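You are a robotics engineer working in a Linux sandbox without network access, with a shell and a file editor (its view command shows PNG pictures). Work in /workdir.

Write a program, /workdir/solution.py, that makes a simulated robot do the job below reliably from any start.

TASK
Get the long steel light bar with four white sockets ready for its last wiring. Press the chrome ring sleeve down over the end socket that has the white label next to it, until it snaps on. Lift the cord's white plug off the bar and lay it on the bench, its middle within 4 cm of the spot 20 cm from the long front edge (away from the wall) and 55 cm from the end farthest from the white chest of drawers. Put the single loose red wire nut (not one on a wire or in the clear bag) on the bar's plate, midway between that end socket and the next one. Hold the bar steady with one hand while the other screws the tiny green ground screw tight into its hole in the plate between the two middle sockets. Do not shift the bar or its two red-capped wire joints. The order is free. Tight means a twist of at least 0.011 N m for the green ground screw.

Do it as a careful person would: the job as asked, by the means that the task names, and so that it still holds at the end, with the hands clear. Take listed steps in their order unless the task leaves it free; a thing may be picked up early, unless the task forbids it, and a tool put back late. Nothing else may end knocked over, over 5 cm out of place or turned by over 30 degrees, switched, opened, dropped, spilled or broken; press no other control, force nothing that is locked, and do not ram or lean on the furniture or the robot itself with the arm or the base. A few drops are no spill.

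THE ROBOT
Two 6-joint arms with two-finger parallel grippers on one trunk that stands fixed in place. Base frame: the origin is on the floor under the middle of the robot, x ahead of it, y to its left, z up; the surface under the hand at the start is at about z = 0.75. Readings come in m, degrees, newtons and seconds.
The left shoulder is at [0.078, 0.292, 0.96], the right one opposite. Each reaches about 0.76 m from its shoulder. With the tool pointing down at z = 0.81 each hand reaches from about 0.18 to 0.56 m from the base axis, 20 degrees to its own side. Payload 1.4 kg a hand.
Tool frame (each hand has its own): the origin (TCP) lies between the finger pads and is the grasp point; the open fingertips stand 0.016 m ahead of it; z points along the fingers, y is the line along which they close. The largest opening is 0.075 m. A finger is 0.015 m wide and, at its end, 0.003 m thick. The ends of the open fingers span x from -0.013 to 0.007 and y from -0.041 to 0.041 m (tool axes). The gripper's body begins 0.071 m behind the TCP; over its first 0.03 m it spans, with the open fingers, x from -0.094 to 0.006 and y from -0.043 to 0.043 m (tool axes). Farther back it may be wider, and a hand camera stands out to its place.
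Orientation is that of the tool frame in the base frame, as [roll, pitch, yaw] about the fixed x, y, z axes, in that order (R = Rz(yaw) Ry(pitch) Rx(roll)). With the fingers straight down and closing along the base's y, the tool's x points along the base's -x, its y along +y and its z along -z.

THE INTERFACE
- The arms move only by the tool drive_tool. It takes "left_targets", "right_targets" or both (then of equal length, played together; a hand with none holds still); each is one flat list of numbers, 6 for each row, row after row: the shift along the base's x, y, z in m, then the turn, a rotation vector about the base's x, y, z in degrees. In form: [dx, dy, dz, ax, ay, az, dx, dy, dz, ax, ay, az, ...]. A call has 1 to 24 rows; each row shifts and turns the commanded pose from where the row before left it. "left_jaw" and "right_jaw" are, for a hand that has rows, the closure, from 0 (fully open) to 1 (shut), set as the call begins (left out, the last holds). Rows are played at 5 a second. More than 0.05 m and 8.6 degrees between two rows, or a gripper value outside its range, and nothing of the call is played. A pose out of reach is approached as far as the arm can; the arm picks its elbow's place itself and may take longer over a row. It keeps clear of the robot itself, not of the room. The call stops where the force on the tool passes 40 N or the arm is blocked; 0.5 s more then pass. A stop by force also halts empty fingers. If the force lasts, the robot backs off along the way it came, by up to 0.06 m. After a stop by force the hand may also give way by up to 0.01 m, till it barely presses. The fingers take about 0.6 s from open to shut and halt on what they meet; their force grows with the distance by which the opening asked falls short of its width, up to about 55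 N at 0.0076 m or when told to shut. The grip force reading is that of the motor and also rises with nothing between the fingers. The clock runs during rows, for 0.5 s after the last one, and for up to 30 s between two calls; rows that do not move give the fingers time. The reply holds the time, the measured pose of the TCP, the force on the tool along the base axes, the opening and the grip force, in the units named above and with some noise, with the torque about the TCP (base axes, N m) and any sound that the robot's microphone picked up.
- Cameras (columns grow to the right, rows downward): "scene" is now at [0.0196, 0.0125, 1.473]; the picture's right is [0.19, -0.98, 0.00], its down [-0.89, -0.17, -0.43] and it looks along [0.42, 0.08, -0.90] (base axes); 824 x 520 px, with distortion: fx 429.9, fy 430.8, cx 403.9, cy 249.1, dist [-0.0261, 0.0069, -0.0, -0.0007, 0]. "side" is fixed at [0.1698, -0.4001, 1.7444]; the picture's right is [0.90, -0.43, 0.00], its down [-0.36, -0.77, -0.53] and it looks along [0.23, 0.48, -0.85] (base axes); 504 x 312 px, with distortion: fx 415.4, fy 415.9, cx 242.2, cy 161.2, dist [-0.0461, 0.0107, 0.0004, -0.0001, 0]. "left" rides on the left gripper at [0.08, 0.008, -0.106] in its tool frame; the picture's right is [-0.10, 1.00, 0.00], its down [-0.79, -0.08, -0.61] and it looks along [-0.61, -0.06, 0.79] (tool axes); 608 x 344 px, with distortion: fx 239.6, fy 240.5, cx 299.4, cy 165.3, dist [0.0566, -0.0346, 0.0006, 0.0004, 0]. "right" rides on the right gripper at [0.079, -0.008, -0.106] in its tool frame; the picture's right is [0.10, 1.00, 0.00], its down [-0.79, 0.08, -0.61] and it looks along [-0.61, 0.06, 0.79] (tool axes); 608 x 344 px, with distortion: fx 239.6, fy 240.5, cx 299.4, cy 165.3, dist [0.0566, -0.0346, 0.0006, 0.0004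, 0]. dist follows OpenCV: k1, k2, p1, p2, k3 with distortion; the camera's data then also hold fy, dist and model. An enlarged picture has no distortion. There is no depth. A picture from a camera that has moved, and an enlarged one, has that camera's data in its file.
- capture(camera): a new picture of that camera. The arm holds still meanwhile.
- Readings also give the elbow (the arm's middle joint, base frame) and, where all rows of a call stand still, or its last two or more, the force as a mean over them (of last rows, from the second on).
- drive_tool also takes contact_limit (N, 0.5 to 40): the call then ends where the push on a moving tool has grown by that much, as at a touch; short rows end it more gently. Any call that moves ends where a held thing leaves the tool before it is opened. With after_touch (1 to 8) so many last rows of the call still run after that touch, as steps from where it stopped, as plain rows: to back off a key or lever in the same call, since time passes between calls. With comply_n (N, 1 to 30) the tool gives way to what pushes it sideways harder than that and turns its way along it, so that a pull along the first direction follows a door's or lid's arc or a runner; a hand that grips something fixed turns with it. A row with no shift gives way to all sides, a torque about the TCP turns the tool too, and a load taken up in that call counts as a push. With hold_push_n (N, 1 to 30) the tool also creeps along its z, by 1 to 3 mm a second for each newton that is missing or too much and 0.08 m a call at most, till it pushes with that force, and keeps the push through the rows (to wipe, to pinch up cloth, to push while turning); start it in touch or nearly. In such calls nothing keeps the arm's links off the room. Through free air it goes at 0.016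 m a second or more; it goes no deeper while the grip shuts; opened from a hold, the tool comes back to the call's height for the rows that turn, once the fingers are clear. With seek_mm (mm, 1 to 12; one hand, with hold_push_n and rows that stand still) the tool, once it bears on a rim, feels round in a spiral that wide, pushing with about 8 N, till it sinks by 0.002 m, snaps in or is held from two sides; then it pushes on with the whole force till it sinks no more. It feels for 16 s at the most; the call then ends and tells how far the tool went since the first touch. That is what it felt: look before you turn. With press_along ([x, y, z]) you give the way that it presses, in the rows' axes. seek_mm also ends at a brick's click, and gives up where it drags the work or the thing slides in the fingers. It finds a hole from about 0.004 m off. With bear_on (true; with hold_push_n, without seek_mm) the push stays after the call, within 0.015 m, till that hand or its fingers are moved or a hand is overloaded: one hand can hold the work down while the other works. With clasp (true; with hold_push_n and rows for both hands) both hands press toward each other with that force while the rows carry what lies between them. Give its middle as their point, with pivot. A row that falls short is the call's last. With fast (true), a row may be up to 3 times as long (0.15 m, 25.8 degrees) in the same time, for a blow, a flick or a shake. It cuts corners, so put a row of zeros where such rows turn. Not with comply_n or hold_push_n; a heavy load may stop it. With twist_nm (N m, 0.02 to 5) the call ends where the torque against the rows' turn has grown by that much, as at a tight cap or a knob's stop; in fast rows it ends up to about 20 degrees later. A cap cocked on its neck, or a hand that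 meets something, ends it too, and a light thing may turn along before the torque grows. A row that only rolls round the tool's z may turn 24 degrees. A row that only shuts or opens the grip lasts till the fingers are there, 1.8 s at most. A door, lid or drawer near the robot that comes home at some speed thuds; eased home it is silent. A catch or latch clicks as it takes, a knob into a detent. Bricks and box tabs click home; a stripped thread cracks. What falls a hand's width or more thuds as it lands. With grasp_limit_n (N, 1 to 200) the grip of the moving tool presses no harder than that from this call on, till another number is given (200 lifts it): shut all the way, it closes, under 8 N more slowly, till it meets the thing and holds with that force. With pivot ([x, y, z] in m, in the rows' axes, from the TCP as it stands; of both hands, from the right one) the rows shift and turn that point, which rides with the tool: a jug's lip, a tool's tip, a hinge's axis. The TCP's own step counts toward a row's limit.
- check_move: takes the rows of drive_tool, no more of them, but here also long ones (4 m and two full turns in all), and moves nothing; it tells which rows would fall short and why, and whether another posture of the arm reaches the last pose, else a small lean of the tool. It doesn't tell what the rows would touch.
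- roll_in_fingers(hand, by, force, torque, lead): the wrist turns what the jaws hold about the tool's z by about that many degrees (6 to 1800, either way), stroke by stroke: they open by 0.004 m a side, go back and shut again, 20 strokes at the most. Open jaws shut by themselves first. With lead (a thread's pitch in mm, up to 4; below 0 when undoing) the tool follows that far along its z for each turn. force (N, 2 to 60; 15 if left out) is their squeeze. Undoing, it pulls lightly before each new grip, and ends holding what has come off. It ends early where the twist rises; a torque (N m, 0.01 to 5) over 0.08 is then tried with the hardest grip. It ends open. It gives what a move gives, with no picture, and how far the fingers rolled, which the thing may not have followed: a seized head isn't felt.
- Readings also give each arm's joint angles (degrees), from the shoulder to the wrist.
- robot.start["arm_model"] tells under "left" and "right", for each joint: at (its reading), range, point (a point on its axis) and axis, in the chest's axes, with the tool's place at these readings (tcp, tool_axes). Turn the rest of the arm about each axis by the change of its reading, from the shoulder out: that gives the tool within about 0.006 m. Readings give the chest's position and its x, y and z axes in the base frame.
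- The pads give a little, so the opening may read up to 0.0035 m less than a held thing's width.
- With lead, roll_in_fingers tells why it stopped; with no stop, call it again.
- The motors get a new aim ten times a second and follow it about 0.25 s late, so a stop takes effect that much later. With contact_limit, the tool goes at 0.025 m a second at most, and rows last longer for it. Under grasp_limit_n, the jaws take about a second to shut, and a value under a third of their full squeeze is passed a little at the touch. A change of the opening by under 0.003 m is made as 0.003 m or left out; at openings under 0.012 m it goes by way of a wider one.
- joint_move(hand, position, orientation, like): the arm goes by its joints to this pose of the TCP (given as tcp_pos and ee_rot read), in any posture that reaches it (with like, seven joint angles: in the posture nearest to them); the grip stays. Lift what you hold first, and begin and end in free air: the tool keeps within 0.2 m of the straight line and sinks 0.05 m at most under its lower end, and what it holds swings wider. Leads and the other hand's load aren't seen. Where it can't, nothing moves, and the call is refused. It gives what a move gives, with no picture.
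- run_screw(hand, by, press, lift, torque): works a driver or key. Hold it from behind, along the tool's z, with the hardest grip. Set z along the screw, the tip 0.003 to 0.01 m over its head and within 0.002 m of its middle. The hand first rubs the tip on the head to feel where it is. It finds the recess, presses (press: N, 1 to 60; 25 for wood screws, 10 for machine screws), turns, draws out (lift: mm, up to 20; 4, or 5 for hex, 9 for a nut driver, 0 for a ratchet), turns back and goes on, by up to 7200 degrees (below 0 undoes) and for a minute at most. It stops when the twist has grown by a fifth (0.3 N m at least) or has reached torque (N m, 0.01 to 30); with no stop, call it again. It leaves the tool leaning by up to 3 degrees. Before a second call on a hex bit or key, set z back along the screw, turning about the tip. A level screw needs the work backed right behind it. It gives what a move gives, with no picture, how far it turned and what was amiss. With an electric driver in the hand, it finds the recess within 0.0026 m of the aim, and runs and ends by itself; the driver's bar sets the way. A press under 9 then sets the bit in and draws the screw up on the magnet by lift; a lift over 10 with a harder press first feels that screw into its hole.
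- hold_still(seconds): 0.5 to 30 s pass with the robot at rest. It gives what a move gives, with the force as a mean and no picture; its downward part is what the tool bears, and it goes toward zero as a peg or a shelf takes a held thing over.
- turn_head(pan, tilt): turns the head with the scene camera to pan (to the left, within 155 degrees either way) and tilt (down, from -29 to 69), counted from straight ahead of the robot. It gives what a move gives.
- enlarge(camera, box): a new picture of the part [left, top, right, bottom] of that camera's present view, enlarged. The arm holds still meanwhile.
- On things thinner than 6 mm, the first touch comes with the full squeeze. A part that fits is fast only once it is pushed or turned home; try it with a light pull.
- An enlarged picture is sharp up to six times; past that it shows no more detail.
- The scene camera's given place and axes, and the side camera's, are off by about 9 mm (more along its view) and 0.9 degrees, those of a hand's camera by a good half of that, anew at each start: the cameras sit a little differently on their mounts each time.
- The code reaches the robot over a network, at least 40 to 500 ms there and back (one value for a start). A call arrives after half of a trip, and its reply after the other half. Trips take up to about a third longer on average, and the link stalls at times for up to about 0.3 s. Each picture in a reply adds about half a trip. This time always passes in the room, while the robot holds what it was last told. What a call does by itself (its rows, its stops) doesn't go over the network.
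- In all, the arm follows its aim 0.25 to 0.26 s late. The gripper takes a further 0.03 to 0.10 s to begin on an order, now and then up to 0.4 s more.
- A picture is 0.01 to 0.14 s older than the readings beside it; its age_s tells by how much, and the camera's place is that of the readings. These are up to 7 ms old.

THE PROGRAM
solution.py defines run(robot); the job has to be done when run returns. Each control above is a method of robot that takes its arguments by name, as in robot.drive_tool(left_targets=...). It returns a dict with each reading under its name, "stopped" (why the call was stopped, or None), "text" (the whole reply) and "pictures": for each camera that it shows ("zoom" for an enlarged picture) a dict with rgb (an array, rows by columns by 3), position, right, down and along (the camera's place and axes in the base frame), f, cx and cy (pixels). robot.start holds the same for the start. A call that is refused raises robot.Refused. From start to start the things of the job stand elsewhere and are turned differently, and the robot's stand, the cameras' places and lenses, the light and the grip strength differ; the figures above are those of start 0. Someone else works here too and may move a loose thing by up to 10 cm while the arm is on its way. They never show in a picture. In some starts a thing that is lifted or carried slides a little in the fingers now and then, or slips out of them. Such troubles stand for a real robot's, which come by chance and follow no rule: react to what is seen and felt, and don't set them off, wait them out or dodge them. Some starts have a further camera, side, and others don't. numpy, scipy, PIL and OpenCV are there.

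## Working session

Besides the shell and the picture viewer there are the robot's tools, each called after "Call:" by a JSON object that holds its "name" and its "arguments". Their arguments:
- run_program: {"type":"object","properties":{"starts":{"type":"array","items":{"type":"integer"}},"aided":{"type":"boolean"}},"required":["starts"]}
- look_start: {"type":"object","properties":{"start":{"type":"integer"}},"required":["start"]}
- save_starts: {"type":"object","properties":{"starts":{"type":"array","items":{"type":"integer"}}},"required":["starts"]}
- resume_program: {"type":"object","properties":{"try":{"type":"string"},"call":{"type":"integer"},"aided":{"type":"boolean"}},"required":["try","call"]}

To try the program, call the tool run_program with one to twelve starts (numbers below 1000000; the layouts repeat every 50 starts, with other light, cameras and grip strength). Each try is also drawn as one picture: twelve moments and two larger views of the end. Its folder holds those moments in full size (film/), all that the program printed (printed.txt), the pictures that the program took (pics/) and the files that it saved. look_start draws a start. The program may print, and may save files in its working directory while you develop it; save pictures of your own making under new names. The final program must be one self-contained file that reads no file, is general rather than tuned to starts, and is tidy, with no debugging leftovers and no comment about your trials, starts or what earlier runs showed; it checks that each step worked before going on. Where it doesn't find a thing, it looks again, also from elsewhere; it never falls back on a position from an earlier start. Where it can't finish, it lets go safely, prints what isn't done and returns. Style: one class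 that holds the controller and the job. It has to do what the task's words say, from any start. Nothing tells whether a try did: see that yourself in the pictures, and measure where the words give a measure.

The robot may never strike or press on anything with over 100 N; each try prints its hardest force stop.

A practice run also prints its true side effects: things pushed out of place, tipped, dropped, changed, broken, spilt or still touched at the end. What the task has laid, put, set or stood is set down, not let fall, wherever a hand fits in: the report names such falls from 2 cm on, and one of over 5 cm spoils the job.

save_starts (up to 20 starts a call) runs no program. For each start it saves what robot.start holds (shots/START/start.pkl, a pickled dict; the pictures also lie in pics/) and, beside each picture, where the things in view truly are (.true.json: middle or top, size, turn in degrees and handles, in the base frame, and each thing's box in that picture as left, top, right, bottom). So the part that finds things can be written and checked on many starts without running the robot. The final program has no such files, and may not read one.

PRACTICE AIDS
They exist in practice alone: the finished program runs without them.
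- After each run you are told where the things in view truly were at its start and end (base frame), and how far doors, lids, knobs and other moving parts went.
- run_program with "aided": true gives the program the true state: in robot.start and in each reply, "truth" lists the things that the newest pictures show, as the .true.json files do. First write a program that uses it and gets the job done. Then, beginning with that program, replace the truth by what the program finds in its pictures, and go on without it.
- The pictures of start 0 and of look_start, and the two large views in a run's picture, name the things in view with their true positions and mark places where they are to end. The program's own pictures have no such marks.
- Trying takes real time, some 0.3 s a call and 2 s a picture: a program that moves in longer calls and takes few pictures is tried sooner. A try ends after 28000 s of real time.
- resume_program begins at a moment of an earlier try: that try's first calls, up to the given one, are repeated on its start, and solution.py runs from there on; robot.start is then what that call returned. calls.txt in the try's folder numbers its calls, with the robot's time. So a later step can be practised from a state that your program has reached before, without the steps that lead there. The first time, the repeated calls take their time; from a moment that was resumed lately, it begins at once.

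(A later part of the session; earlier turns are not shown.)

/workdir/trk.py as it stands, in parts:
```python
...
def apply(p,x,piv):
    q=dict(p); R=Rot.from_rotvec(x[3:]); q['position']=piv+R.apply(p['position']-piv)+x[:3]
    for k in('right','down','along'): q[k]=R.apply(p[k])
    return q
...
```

View /workdir/v.png

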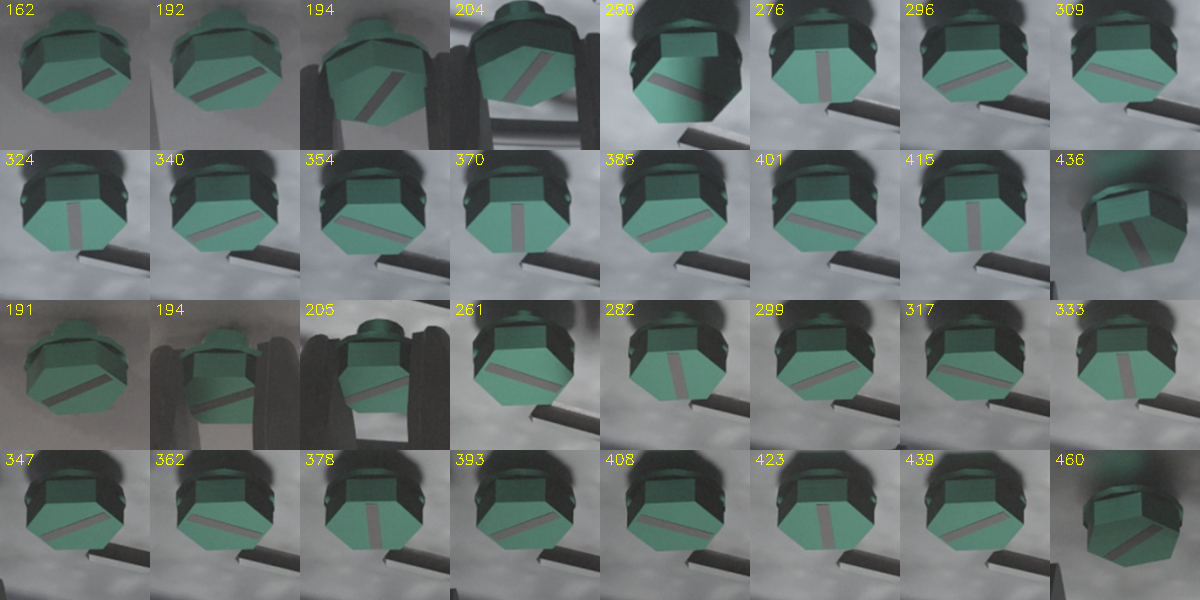

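```bash
cd /workdir && sed -n 412,437p runs/073_start3802/calls.txt | tr '\n' ';'; cat > solution.py <<'E'
import numpy as np
from scipy.spatial.transform import Rotation
def run(robot):
    def show(tag):
        r = robot.capture(camera="left")
        print(tag, r["left_ee_rot"], r["left_width"], r["left_wrist_torque"], [(t["centre"], t.get("yaw")) for t in r["truth"] if "ground screw" in t["name"]])
        return r
    r = show("open")
    robot.drive_tool(left_targets=[0.0] * 42, left_jaw=1.0, grasp_limit_n=30)
    r = show("gripped")
    pivot = Rotation.from_euler("xyz", r["left_ee_rot"], degrees=True).apply([0.0054, 0, 0.01685])
    r = robot.drive_tool(left_targets=[0, 0, 0, 0, 0, -3.0] * 8 + [0.0] * 12, pivot=pivot.tolist(), twist_nm=0.15)
    print(r["stopped"])
    show("twisted")
E
```

```text
412 773.7 s drive_tool;413 776.7 s drive_tool;414 776.7 s capture;415 777.0 s enlarge;416 780.0 s drive_tool;417 782.2 s drive_tool;418 783.7 s drive_tool;419 785.2 s drive_tool;420 787.9 s drive_tool;421 789.9 s drive_tool;422 792.7 s drive_tool;423 794.7 s drive_tool;424 794.7 s capture;425 795.1 s enlarge;426 796.8 s drive_tool;427 798.2 s drive_tool;428 799.8 s drive_tool;429 799.9 s capture;430 801.8 s drive_tool;431 803.4 s drive_tool;432 804.9 s drive_tool;433 806.5 s drive_tool;434 808.1 s drive_tool;435 809.6 s drive_tool;436 811.2 s drive_tool;437 812.8 s drive_tool;
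```

```bash
cd /workdir && k=$(ls runs/073_start3802/pics/*_zoom.png | grep -n 436_ | cut -d: -f1); n=$(grep enlarge runs/073_start3802/calls.txt | sed -n ${k}p | cut -d' ' -f1); sed -n $((n-12)),${n}p runs/073_start3802/calls.txt | tr '\n' ';'
```

```text
375 708.6 s drive_tool;376 712.7 s drive_tool;377 714.2 s hold_still;378 715.8 s drive_tool;379 718.2 s drive_tool;380 719.3 s drive_tool;381 720.9 s hold_still;382 722.4 s drive_tool;383 724.0 s drive_tool;384 725.6 s drive_tool;385 727.1 s drive_tool;386 728.8 s drive_tool;387 728.9 s enlarge;
```

Call:
{"name": "resume_program", "arguments": {"try": "073_start3802", "call": 382, "aided": true}}

```text
start 3802: the program crashed; ended at 723 s after 1 calls; force stops 0; side effects: light bar is still touched; picture: runs/075_start3802/film.png
truly, at the start (base frame, m): fourth lampholder middle [0.529, -0.197, 0.767], turned to 0.0 degrees (shut -2.0, open 2.0); extension cord plug middle [0.506, -0.088, 0.76], turned -121.0 degrees; bench top top [0.46, -0.16, 0.75], turned -90.0 degrees; spare wire nut middle [0.344, -0.197, 0.762], turned 1.0 degrees; light bar last gap top [0.514, -0.126, 0.752], turned -84.0 degrees; vanity light bar middle [0.507, 0.019, 0.76], turned -84.0 degrees; wire nut middle [0.428, 0.018, 0.757], turned -127.0 degrees; wire nut middle [0.418, -0.006, 0.757], turned -152.0 degrees; second lampholder middle [0.499, 0.092, 0.767], turned to 0.0 degrees (shut -2.0, open 2.0); neutral cord tail middle [0.431, -0.065, 0.753]; live cord tail middle [0.447, -0.049, 0.753]; white lead middle [0.494, -0.034, 0.78]; black lead middle [0.501, -0.038, 0.784]; first lampholder middle [0.484, 0.236, 0.767], turned to 0.0 degrees (shut -2.0, open 2.0); split cord end middle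 [0.438, -0.112, 0.752], turned -90.0 degrees; extension cord middle [0.442, -0.112, 0.754]
truly, at the end (base frame, m): fourth lampholder middle [0.528, -0.196, 0.767], turned to 0.0 degrees (shut -2.0, open 2.0); extension cord plug middle [0.305, 0.146, 0.758], turned 143.0 degrees; bench top top [0.46, -0.16, 0.75], turned -90.0 degrees; spare wire nut middle [0.344, -0.197, 0.762], turned 1.0 degrees; light bar last gap top [0.512, -0.125, 0.752], turned -84.0 degrees; vanity light bar middle [0.506, 0.02, 0.76], turned -84.0 degrees; green ground screw middle [0.491, 0.042, 0.753], turned 5.0 degrees; second lampholder middle [0.498, 0.092, 0.767], turned to 0.0 degrees (shut -2.0, open 2.0); black wire splice middle [0.437, 0.012, 0.757], turned -127.0 degrees; wire nut middle [0.428, 0.018, 0.757], turned -127.0 degrees; split cord end middle [0.438, -0.112, 0.752], turned -90.0 degrees; white lead middle [0.493, -0.034, 0.781]; black lead middle [0.5, -0.038, 0.784]; wire nut middle [0.418, -0.006, 0.757], turned -152.0 degrees; white wire splice middle [0.423, -0.015, 0.757], turned -152.0 degrees; third lampholder middle [0.513, -0.052, 0.767], turned to 0.0 degrees (shut -2.0, open 2.0)
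truly, parts that move: fourth lampholder turns from -2 (shut) to 2 (open) degrees: 0 at the start, 0 to 0 on the way, 0 at the end; second lampholder turns from -2 (shut) to 2 (open) degrees: 0 at the start, 0 to 0 on the way, 0 at the end; first lampholder turns from -2 (shut) to 2 (open) degrees: 0 at the start, 0 to 0 on the way, 0 at the end; desk lamp swivel turns from -60 (shut) to 60 (open) degrees: 0 at the start, 0 to 0 on the way, 0 at the end; desk lamp arm turns from 0 (shut) to 40 (open) degrees: -0 at the start, -0 to -0 on the way, -0 at the end; reset button slides from 0 (shut) to 3 (open) mm: -0 at the start, -0 to -0 on the way, -0 at the end; test button slides from 0 (shut) to 3 (open) mm: -0 at the start, -0 to -0 on the way, -0 at the end; third lampholder turns from -2 (shut) to 2 (open) degrees: 0 at the start, 0 to 0 on the way, 0 at the end
Traceback (most recent call last):
  File "solution.py", line 8, in run
    r = show("open")
  File "solution.py", line 6, in show
    print(tag, r["left_ee_rot"], r["left_width"], r["left_wrist_torque"], [(t["centre"], t.get("yaw")) for t in r["truth"] if "ground screw" in t["name"]])
               ~^^^^^^^^^^^^^^^
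KeyError: 'left_ee_rot'
```

```bash
cd /workdir && sed -i 's/        r = robot.capture(camera="left")/        r = {**robot.hold_still(seconds=0.5), **robot.capture(camera="left")}/' solution.py
```

```text
(no output)
```

Call:
{"name": "resume_program", "arguments": {"try": "073_start3802", "call": 382, "aided": true}}

```text
start 3802: the program ran to its end; ended at 730 s after 8 calls; force stops 0; side effects: light bar is still touched; ground screw is still touched; picture: runs/076_start3802/film.png
truly, at the start (base frame, m): fourth lampholder middle [0.529, -0.197, 0.767], turned to 0.0 degrees (shut -2.0, open 2.0); extension cord plug middle [0.506, -0.088, 0.76], turned -121.0 degrees; bench top top [0.46, -0.16, 0.75], turned -90.0 degrees; spare wire nut middle [0.344, -0.197, 0.762], turned 1.0 degrees; light bar last gap top [0.514, -0.126, 0.752], turned -84.0 degrees; vanity light bar middle [0.507, 0.019, 0.76], turned -84.0 degrees; wire nut middle [0.428, 0.018, 0.757], turned -127.0 degrees; wire nut middle [0.418, -0.006, 0.757], turned -152.0 degrees; second lampholder middle [0.499, 0.092, 0.767], turned to 0.0 degrees (shut -2.0, open 2.0); neutral cord tail middle [0.431, -0.065, 0.753]; live cord tail middle [0.447, -0.049, 0.753]; white lead middle [0.494, -0.034, 0.78]; black lead middle [0.501, -0.038, 0.784]; first lampholder middle [0.484, 0.236, 0.767], turned to 0.0 degrees (shut -2.0, open 2.0); split cord end middle [0.438, -0.112, 0.752], turned -90.0 degrees; extension cord middle [0.442, -0.112, 0.754]
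truly, at the end (base frame, m): fourth lampholder middle [0.528, -0.196, 0.767], turned to 0.0 degrees (shut -2.0, open 2.0); extension cord plug middle [0.305, 0.146, 0.758], turned 143.0 degrees; bench top top [0.46, -0.16, 0.75], turned -90.0 degrees; spare wire nut middle [0.344, -0.197, 0.762], turned 1.0 degrees; light bar last gap top [0.512, -0.125, 0.752], turned -84.0 degrees; vanity light bar middle [0.505, 0.02, 0.76], turned -84.0 degrees; green ground screw middle [0.491, 0.042, 0.753], turned -4.0 degrees; second lampholder middle [0.498, 0.092, 0.767], turned to 0.0 degrees (shut -2.0, open 2.0); black wire splice middle [0.437, 0.012, 0.757], turned -127.0 degrees; wire nut middle [0.428, 0.018, 0.757], turned -127.0 degrees; split cord end middle [0.438, -0.112, 0.752], turned -90.0 degrees; white lead middle [0.493, -0.034, 0.781]; black lead middle [0.5, -0.038, 0.784]; wire nut middle [0.418, -0.005, 0.757], turned -152.0 degrees; white wire splice middle [0.423, -0.015, 0.757], turned -152.0 degrees; third lampholder middle [0.513, -0.052, 0.767], turned to 0.0 degrees (shut -2.0, open 2.0)
truly, parts that move: fourth lampholder turns from -2 (shut) to 2 (open) degrees: 0 at the start, 0 to 0 on the way, 0 at the end; second lampholder turns from -2 (shut) to 2 (open) degrees: 0 at the start, 0 to 0 on the way, 0 at the end; first lampholder turns from -2 (shut) to 2 (open) degrees: 0 at the start, 0 to 0 on the way, 0 at the end; third lampholder turns from -2 (shut) to 2 (open) degrees: 0 at the start, 0 to 0 on the way, 0 at the end
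open [-179.0, 27.8, 177.1] 0.0156 [-0.06, 0.0, 0.03] [([0.491, 0.042, 0.753], 6.0)]
gripped [-179.2, 27.8, 176.8] 0.0065 [-0.04, -0.06, 0.09] [([0.491, 0.042, 0.753], 0.0)]
stopped in row 4 (left hand): the torque grew by the amount asked; the commanded pose is now the measured one
twisted [-179.6, 27.6, 171.0] 0.0065 [-0.01, -0.09, 0.2] [([0.491, 0.042, 0.753], -4.0)]
```

```bash
cd /workdir; cat > solution.py <<'E'
import numpy as np
from scipy.spatial.transform import Rotation
def run(robot):
    def show(tag):
        r = {**robot.hold_still(seconds=0.5), **robot.capture(camera="left")}
        print(tag, r["left_ee_rot"][2], r["left_width"], r["left_wrist_torque"][2], [{k: v for k, v in t.items() if k not in ("name", "box", "size")} for t in r["truth"] if "ground screw" in t["name"]])
        return r
    def jaw(j): robot.drive_tool(left_targets=[0.0] * 42, left_jaw=j, grasp_limit_n=30)
    def turn(step, n, **k):
        r = robot.hold_still(seconds=0.5)
        pivot = Rotation.from_euler("xyz", r["left_ee_rot"], degrees=True).apply([0.0054, 0, 0.01685])
        robot.drive_tool(left_targets=[0, 0, 0, 0, 0, step] * n + [0.0] * 12, pivot=pivot.tolist(), **k)
    show("open"); jaw(1.0); show("gripped"); jaw(0.79); show("opened")
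    jaw(1.0); turn(-3.0, 8, twist_nm=0.15); show("twisted"); jaw(0.79); show("opened")
    jaw(1.0); turn(-3.0, 8, twist_nm=0.15); show("twisted"); jaw(0.79); show("opened")
E
```

```text
(no output)
```

Call:
{"name": "resume_program", "arguments": {"try": "073_start3802", "call": 382, "aided": true}}

```text
start 3802: the program ran to its end; ended at 749 s after 24 calls; force stops 0; side effects: light bar is still touched; picture: runs/077_start3802/film.png
truly, at the start (base frame, m): fourth lampholder middle [0.529, -0.197, 0.767], turned to 0.0 degrees (shut -2.0, open 2.0); extension cord plug middle [0.506, -0.088, 0.76], turned -121.0 degrees; bench top top [0.46, -0.16, 0.75], turned -90.0 degrees; spare wire nut middle [0.344, -0.197, 0.762], turned 1.0 degrees; light bar last gap top [0.514, -0.126, 0.752], turned -84.0 degrees; vanity light bar middle [0.507, 0.019, 0.76], turned -84.0 degrees; wire nut middle [0.428, 0.018, 0.757], turned -127.0 degrees; wire nut middle [0.418, -0.006, 0.757], turned -152.0 degrees; second lampholder middle [0.499, 0.092, 0.767], turned to 0.0 degrees (shut -2.0, open 2.0); neutral cord tail middle [0.431, -0.065, 0.753]; live cord tail middle [0.447, -0.049, 0.753]; white lead middle [0.494, -0.034, 0.78]; black lead middle [0.501, -0.038, 0.784]; first lampholder middle [0.484, 0.236, 0.767], turned to 0.0 degrees (shut -2.0, open 2.0); split cord end middle [0.438, -0.112, 0.752], turned -90.0 degrees; extension cord middle [0.442, -0.112, 0.754]
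truly, at the end (base frame, m): fourth lampholder middle [0.528, -0.196, 0.767], turned to 0.0 degrees (shut -2.0, open 2.0); extension cord plug middle [0.305, 0.146, 0.758], turned 143.0 degrees; bench top top [0.46, -0.16, 0.75], turned -90.0 degrees; spare wire nut middle [0.344, -0.197, 0.762], turned 1.0 degrees; light bar last gap top [0.512, -0.125, 0.752], turned -84.0 degrees; vanity light bar middle [0.505, 0.02, 0.76], turned -84.0 degrees; green ground screw middle [0.491, 0.042, 0.753], turned 5.0 degrees; second lampholder middle [0.498, 0.092, 0.767], turned to 0.0 degrees (shut -2.0, open 2.0); black wire splice middle [0.437, 0.012, 0.757], turned -127.0 degrees; wire nut middle [0.428, 0.018, 0.757], turned -127.0 degrees; split cord end middle [0.438, -0.112, 0.752], turned -90.0 degrees; white lead middle [0.493, -0.034, 0.781]; black lead middle [0.5, -0.038, 0.784]; wire nut middle [0.418, -0.005, 0.757], turned -152.0 degrees; white wire splice middle [0.423, -0.015, 0.757], turned -152.0 degrees; third lampholder middle [0.513, -0.052, 0.767], turned to 0.0 degrees (shut -2.0, open 2.0)
truly, parts that move: fourth lampholder turns from -2 (shut) to 2 (open) degrees: 0 at the start, 0 to 0 on the way, 0 at the end; second lampholder turns from -2 (shut) to 2 (open) degrees: 0 at the start, 0 to 0 on the way, 0 at the end; first lampholder turns from -2 (shut) to 2 (open) degrees: 0 at the start, 0 to 0 on the way, 0 at the end; third lampholder turns from -2 (shut) to 2 (open) degrees: 0 at the start, 0 to 0 on the way, 0 at the end
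open 177.1 0.0156 0.03 [{'centre': [0.491, 0.042, 0.753], 'yaw': 6.0, 'tilt': 0, 'foot_top_z': [0.75, 0.756]}]
gripped 176.8 0.0065 0.09 [{'centre': [0.491, 0.042, 0.753], 'yaw': 0.0, 'tilt': 0, 'foot_top_z': [0.75, 0.756]}]
opened 176.5 0.0156 0.01 [{'centre': [0.491, 0.042, 0.753], 'yaw': 6.0, 'tilt': 0, 'foot_top_z': [0.75, 0.756]}]
twisted 171.5 0.0065 0.24 [{'centre': [0.491, 0.042, 0.753], 'yaw': -4.0, 'tilt': 1, 'foot_top_z': [0.75, 0.756]}]
opened 170.7 0.0156 0.02 [{'centre': [0.491, 0.042, 0.753], 'yaw': 5.0, 'tilt': 0, 'foot_top_z': [0.75, 0.756]}]
twisted 165.9 0.007 0.15 [{'centre': [0.491, 0.042, 0.753], 'yaw': -1.0, 'tilt': 1, 'foot_top_z': [0.75, 0.756]}]
opened 165.2 0.0159 0.05 [{'centre': [0.491, 0.042, 0.753], 'yaw': 5.0, 'tilt': 0, 'foot_top_z': [0.75, 0.756]}]
```

```bash
cd /workdir && python3 -c "import job" && awk 'length>120' job.py | wc -l && cp job.py solution.py && cp job.py job_v11.py
```

```text
0
```

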